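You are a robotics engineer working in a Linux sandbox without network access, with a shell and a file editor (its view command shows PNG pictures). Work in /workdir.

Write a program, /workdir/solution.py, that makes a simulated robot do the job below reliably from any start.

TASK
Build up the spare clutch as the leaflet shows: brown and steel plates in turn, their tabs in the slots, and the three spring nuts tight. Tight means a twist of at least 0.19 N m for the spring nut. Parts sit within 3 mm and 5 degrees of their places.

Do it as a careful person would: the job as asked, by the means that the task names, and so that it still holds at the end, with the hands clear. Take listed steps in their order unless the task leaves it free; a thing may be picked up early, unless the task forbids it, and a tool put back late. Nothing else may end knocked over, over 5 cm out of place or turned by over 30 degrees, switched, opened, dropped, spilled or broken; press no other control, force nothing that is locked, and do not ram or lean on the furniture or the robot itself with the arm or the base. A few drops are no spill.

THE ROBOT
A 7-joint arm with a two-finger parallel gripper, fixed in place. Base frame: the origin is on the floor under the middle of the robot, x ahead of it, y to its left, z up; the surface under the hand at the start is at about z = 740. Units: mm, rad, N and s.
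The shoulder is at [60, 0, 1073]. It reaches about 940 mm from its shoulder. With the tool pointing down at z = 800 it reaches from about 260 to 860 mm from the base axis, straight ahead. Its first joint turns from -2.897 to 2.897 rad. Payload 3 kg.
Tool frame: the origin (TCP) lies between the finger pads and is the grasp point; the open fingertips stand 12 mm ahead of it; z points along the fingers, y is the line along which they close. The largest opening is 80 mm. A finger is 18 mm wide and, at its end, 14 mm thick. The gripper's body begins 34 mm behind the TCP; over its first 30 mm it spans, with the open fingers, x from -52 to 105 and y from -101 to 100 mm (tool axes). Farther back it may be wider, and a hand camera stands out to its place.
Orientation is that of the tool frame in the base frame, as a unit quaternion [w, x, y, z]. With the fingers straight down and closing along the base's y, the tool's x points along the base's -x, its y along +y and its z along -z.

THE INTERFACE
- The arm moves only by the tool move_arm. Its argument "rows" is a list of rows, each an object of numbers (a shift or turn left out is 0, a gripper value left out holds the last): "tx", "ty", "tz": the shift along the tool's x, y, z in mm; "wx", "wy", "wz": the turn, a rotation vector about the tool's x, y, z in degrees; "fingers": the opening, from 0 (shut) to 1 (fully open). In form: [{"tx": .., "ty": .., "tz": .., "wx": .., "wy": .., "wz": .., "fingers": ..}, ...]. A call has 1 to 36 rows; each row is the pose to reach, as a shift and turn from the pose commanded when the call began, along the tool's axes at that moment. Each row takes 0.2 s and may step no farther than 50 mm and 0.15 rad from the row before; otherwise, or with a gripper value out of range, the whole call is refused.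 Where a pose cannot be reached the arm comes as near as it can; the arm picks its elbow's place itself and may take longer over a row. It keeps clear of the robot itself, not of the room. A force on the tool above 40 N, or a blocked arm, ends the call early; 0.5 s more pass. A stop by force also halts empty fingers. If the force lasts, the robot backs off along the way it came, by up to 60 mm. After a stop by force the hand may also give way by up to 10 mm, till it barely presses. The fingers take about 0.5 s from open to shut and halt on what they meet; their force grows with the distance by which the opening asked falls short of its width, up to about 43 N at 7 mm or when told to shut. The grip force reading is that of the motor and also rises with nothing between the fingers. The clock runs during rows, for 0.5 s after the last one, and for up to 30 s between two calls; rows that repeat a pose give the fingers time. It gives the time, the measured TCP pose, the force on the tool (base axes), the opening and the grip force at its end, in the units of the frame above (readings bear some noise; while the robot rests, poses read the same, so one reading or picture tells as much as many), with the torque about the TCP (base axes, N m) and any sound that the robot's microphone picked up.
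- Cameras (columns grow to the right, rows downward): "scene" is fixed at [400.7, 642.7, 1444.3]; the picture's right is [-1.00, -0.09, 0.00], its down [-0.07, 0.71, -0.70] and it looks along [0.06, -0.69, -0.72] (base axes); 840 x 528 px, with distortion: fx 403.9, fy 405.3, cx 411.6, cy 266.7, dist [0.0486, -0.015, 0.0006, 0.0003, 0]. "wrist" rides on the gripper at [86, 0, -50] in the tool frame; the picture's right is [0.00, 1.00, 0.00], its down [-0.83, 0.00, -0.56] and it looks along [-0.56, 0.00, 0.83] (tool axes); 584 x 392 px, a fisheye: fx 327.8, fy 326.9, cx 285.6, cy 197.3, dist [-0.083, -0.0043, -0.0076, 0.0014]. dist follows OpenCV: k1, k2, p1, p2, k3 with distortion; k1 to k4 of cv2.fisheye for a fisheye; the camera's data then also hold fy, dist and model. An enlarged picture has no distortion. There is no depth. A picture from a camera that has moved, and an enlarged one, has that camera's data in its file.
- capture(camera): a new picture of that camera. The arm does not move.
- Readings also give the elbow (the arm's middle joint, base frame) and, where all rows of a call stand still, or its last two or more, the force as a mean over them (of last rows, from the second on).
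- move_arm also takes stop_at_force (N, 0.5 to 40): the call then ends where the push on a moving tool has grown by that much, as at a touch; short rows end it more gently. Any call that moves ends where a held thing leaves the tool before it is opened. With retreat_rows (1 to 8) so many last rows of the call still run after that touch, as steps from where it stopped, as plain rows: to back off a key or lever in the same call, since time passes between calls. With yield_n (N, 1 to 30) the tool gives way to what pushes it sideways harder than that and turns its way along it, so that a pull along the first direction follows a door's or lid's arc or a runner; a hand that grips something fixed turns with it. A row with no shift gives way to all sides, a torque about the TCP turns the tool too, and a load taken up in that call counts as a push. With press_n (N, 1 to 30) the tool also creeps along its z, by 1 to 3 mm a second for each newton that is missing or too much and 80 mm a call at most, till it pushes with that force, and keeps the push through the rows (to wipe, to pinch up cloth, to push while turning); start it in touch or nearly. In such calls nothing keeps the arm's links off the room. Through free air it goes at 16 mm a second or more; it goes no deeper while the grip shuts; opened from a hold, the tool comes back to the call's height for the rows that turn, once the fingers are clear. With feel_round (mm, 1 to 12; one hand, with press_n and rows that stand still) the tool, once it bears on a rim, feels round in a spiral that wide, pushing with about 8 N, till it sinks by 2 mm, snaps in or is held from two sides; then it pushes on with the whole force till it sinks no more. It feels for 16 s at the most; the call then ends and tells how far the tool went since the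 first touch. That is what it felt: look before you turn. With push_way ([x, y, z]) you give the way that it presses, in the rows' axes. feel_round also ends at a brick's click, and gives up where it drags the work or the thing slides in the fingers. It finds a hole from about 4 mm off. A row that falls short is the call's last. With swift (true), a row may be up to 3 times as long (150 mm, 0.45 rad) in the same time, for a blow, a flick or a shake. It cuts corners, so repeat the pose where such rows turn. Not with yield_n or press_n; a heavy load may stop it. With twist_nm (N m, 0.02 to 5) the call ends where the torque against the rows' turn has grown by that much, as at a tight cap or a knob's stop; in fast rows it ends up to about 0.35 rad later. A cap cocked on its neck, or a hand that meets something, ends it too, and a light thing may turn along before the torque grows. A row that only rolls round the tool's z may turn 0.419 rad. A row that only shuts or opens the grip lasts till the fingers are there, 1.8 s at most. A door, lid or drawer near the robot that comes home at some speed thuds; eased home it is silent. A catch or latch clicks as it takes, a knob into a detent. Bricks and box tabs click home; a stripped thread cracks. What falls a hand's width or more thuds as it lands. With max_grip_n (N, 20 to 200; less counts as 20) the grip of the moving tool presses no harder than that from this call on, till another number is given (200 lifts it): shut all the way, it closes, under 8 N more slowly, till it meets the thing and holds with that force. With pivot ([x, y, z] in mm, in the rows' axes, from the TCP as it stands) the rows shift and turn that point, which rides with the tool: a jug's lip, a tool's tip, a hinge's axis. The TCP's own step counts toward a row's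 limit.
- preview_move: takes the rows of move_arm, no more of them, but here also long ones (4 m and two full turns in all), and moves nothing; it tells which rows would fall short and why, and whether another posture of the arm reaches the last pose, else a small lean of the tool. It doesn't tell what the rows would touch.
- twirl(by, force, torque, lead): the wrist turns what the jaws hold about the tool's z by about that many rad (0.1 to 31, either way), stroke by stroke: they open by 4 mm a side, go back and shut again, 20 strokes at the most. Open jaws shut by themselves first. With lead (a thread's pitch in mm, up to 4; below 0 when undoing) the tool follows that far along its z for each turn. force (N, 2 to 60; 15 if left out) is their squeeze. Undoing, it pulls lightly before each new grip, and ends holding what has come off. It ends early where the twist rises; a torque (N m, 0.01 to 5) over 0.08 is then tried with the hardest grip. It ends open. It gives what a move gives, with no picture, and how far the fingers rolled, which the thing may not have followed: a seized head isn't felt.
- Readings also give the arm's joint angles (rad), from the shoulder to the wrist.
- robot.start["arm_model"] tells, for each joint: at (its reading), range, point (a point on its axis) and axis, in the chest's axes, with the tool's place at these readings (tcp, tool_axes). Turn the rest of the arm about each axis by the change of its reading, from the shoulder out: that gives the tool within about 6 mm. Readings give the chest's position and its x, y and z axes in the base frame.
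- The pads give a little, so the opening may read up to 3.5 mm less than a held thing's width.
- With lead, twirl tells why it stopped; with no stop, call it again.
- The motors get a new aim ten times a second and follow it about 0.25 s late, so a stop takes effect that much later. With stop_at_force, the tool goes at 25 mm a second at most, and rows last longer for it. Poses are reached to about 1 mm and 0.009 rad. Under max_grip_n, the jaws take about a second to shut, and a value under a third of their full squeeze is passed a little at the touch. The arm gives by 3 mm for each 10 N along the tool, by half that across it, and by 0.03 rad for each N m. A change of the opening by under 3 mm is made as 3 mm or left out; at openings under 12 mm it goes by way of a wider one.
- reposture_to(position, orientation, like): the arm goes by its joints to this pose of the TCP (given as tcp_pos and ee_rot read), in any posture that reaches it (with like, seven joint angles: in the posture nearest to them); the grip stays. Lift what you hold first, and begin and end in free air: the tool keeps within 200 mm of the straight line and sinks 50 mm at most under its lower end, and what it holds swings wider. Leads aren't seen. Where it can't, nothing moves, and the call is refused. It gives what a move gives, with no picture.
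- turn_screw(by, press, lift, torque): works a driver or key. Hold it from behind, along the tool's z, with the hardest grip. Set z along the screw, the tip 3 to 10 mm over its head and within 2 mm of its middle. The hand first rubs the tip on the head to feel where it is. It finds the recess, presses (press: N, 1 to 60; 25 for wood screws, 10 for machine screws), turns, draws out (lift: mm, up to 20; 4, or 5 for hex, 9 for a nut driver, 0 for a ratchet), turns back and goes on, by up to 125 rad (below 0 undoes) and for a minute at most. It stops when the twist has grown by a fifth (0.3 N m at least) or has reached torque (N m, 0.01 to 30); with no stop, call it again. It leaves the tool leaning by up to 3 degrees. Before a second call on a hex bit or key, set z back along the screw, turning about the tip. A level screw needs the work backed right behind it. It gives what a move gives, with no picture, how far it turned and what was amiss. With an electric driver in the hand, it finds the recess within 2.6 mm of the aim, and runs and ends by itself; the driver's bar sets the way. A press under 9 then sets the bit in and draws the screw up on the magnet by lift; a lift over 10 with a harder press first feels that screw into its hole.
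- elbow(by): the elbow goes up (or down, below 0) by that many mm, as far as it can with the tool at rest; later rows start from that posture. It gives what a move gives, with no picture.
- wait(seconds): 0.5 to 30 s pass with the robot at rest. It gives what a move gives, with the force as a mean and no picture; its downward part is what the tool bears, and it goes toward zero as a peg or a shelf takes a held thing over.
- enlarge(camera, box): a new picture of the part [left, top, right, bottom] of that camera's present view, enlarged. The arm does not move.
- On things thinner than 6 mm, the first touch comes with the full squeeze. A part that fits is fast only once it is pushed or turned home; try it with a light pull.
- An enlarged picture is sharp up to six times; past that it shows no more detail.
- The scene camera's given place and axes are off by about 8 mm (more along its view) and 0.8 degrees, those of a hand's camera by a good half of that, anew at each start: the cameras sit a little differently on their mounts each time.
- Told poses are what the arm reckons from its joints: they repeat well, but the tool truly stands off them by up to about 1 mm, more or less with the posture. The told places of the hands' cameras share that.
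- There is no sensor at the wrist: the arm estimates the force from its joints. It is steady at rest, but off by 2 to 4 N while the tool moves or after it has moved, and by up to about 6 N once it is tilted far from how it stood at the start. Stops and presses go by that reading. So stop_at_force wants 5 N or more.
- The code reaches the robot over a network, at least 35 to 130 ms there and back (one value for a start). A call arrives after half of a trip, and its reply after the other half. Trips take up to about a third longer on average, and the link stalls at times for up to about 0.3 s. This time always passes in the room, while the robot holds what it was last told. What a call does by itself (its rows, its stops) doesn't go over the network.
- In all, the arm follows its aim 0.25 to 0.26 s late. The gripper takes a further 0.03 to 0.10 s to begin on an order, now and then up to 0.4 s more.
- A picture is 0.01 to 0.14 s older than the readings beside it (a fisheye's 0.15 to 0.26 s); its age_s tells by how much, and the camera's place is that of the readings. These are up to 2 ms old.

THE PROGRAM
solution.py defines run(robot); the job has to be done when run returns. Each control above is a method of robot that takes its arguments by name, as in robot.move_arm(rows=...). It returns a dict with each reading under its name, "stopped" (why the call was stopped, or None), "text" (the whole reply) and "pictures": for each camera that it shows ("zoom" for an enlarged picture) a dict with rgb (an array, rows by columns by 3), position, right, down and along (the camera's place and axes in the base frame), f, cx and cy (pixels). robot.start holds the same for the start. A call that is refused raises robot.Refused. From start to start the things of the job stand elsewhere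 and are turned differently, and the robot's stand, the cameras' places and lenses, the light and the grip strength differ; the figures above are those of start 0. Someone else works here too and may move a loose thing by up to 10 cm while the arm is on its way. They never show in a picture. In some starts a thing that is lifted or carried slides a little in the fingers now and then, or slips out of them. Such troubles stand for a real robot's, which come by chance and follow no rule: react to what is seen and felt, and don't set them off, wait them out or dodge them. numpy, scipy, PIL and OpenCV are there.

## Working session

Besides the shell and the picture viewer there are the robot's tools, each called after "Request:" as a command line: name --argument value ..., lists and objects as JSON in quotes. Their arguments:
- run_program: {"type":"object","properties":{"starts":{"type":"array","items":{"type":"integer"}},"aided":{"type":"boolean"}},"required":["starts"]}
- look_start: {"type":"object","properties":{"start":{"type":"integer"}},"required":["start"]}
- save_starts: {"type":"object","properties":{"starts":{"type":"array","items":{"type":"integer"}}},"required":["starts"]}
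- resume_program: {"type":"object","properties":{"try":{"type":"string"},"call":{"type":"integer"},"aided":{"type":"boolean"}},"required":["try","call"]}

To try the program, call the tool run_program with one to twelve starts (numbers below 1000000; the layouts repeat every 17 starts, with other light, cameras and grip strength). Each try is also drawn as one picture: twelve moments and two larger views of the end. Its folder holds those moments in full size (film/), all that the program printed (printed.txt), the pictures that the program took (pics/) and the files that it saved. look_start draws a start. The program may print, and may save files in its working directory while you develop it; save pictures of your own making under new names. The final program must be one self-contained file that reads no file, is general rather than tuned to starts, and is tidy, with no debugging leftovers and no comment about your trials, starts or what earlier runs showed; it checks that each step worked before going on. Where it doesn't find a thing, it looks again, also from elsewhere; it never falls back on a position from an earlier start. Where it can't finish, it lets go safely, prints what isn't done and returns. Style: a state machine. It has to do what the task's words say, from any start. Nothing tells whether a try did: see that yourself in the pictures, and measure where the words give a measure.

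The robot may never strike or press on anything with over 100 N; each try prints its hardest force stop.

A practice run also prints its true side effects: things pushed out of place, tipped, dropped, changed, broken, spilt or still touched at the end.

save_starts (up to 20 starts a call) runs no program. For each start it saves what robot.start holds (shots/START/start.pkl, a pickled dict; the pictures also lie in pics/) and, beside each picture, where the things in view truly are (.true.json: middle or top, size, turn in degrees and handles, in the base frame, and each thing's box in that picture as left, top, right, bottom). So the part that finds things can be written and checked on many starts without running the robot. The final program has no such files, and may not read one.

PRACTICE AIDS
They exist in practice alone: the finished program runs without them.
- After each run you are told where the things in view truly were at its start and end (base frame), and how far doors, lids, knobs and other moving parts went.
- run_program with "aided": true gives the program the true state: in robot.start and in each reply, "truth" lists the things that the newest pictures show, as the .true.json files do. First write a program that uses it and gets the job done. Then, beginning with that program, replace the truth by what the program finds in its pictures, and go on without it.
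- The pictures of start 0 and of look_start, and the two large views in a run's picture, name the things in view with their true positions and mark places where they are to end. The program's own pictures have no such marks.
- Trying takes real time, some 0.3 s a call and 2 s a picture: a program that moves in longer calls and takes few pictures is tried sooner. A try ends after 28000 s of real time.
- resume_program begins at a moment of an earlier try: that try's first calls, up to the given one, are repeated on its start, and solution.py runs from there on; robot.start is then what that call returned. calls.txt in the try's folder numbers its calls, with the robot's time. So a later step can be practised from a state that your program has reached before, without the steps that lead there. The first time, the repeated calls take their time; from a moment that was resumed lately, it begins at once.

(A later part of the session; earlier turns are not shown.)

View /workdir/tmp/m2.png

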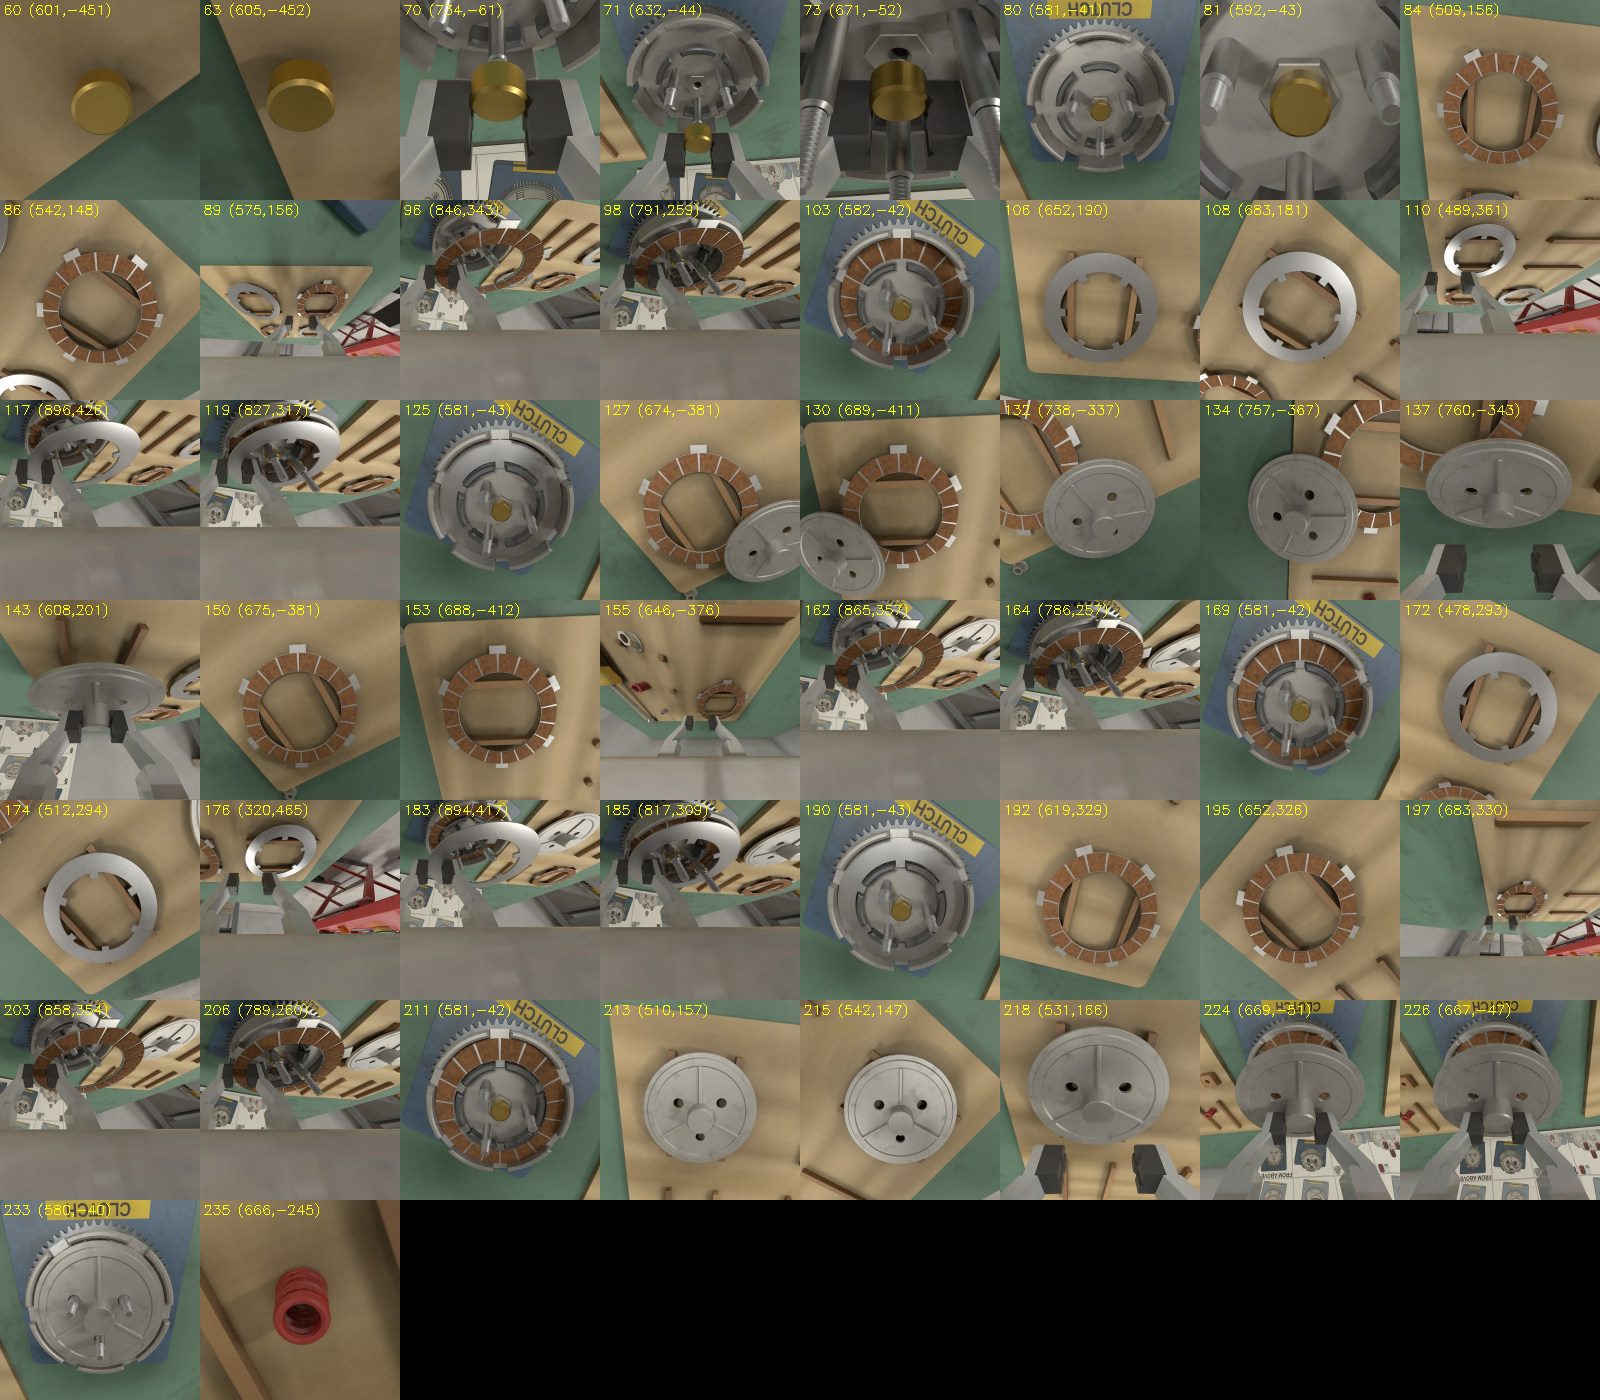

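View /workdir/tmp/m.png

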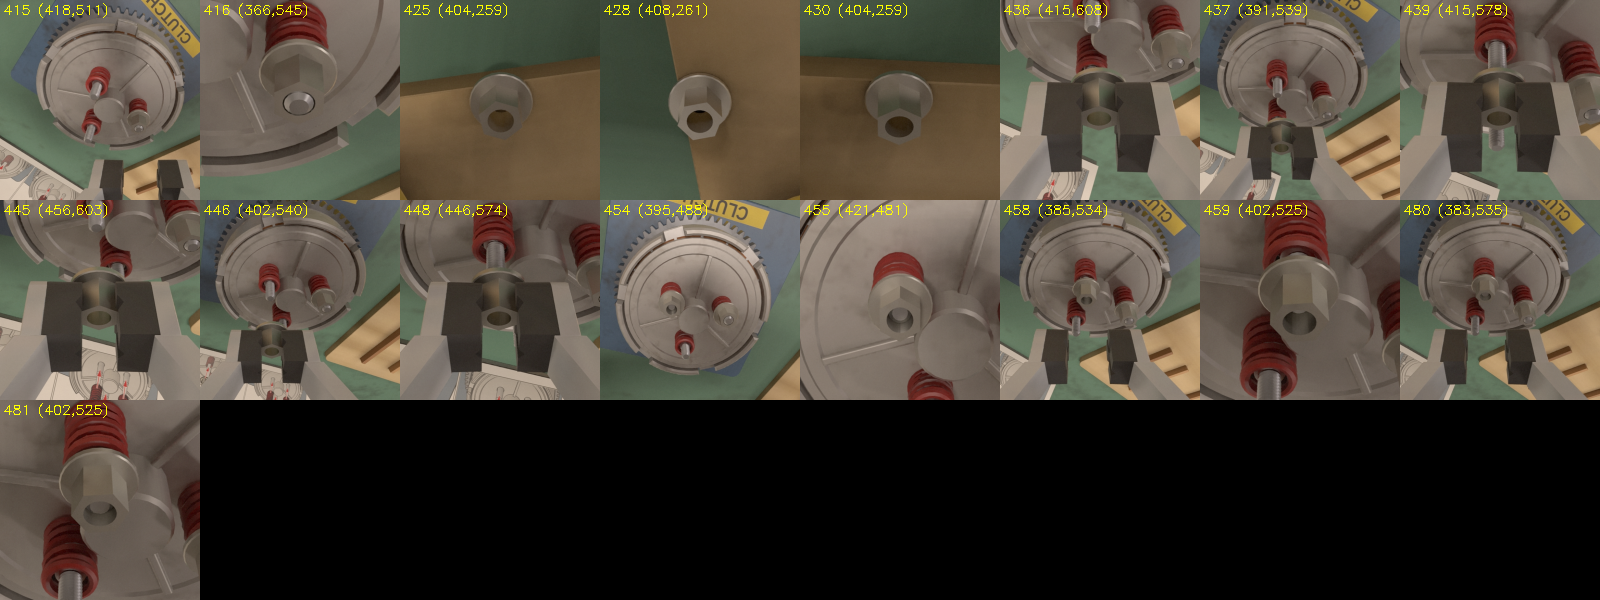

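```bash
cd /workdir && cmp solution.py runs/050_start169/solution.py && echo "same file as tested" && grep -n -i "open(\|pickle\|truth\|# DEV\|debug\|start [0-9]\|earlier run" solution.py; grep -c "left the tool\|slipped out" runs/050_start*/printed.txt
```

```text
same file as tested
runs/050_start153/printed.txt:0
runs/050_start154/printed.txt:0
runs/050_start156/printed.txt:2
runs/050_start158/printed.txt:0
runs/050_start159/printed.txt:0
runs/050_start161/printed.txt:4
runs/050_start164/printed.txt:0
runs/050_start165/printed.txt:0
runs/050_start167/printed.txt:1
runs/050_start169/printed.txt:1
```

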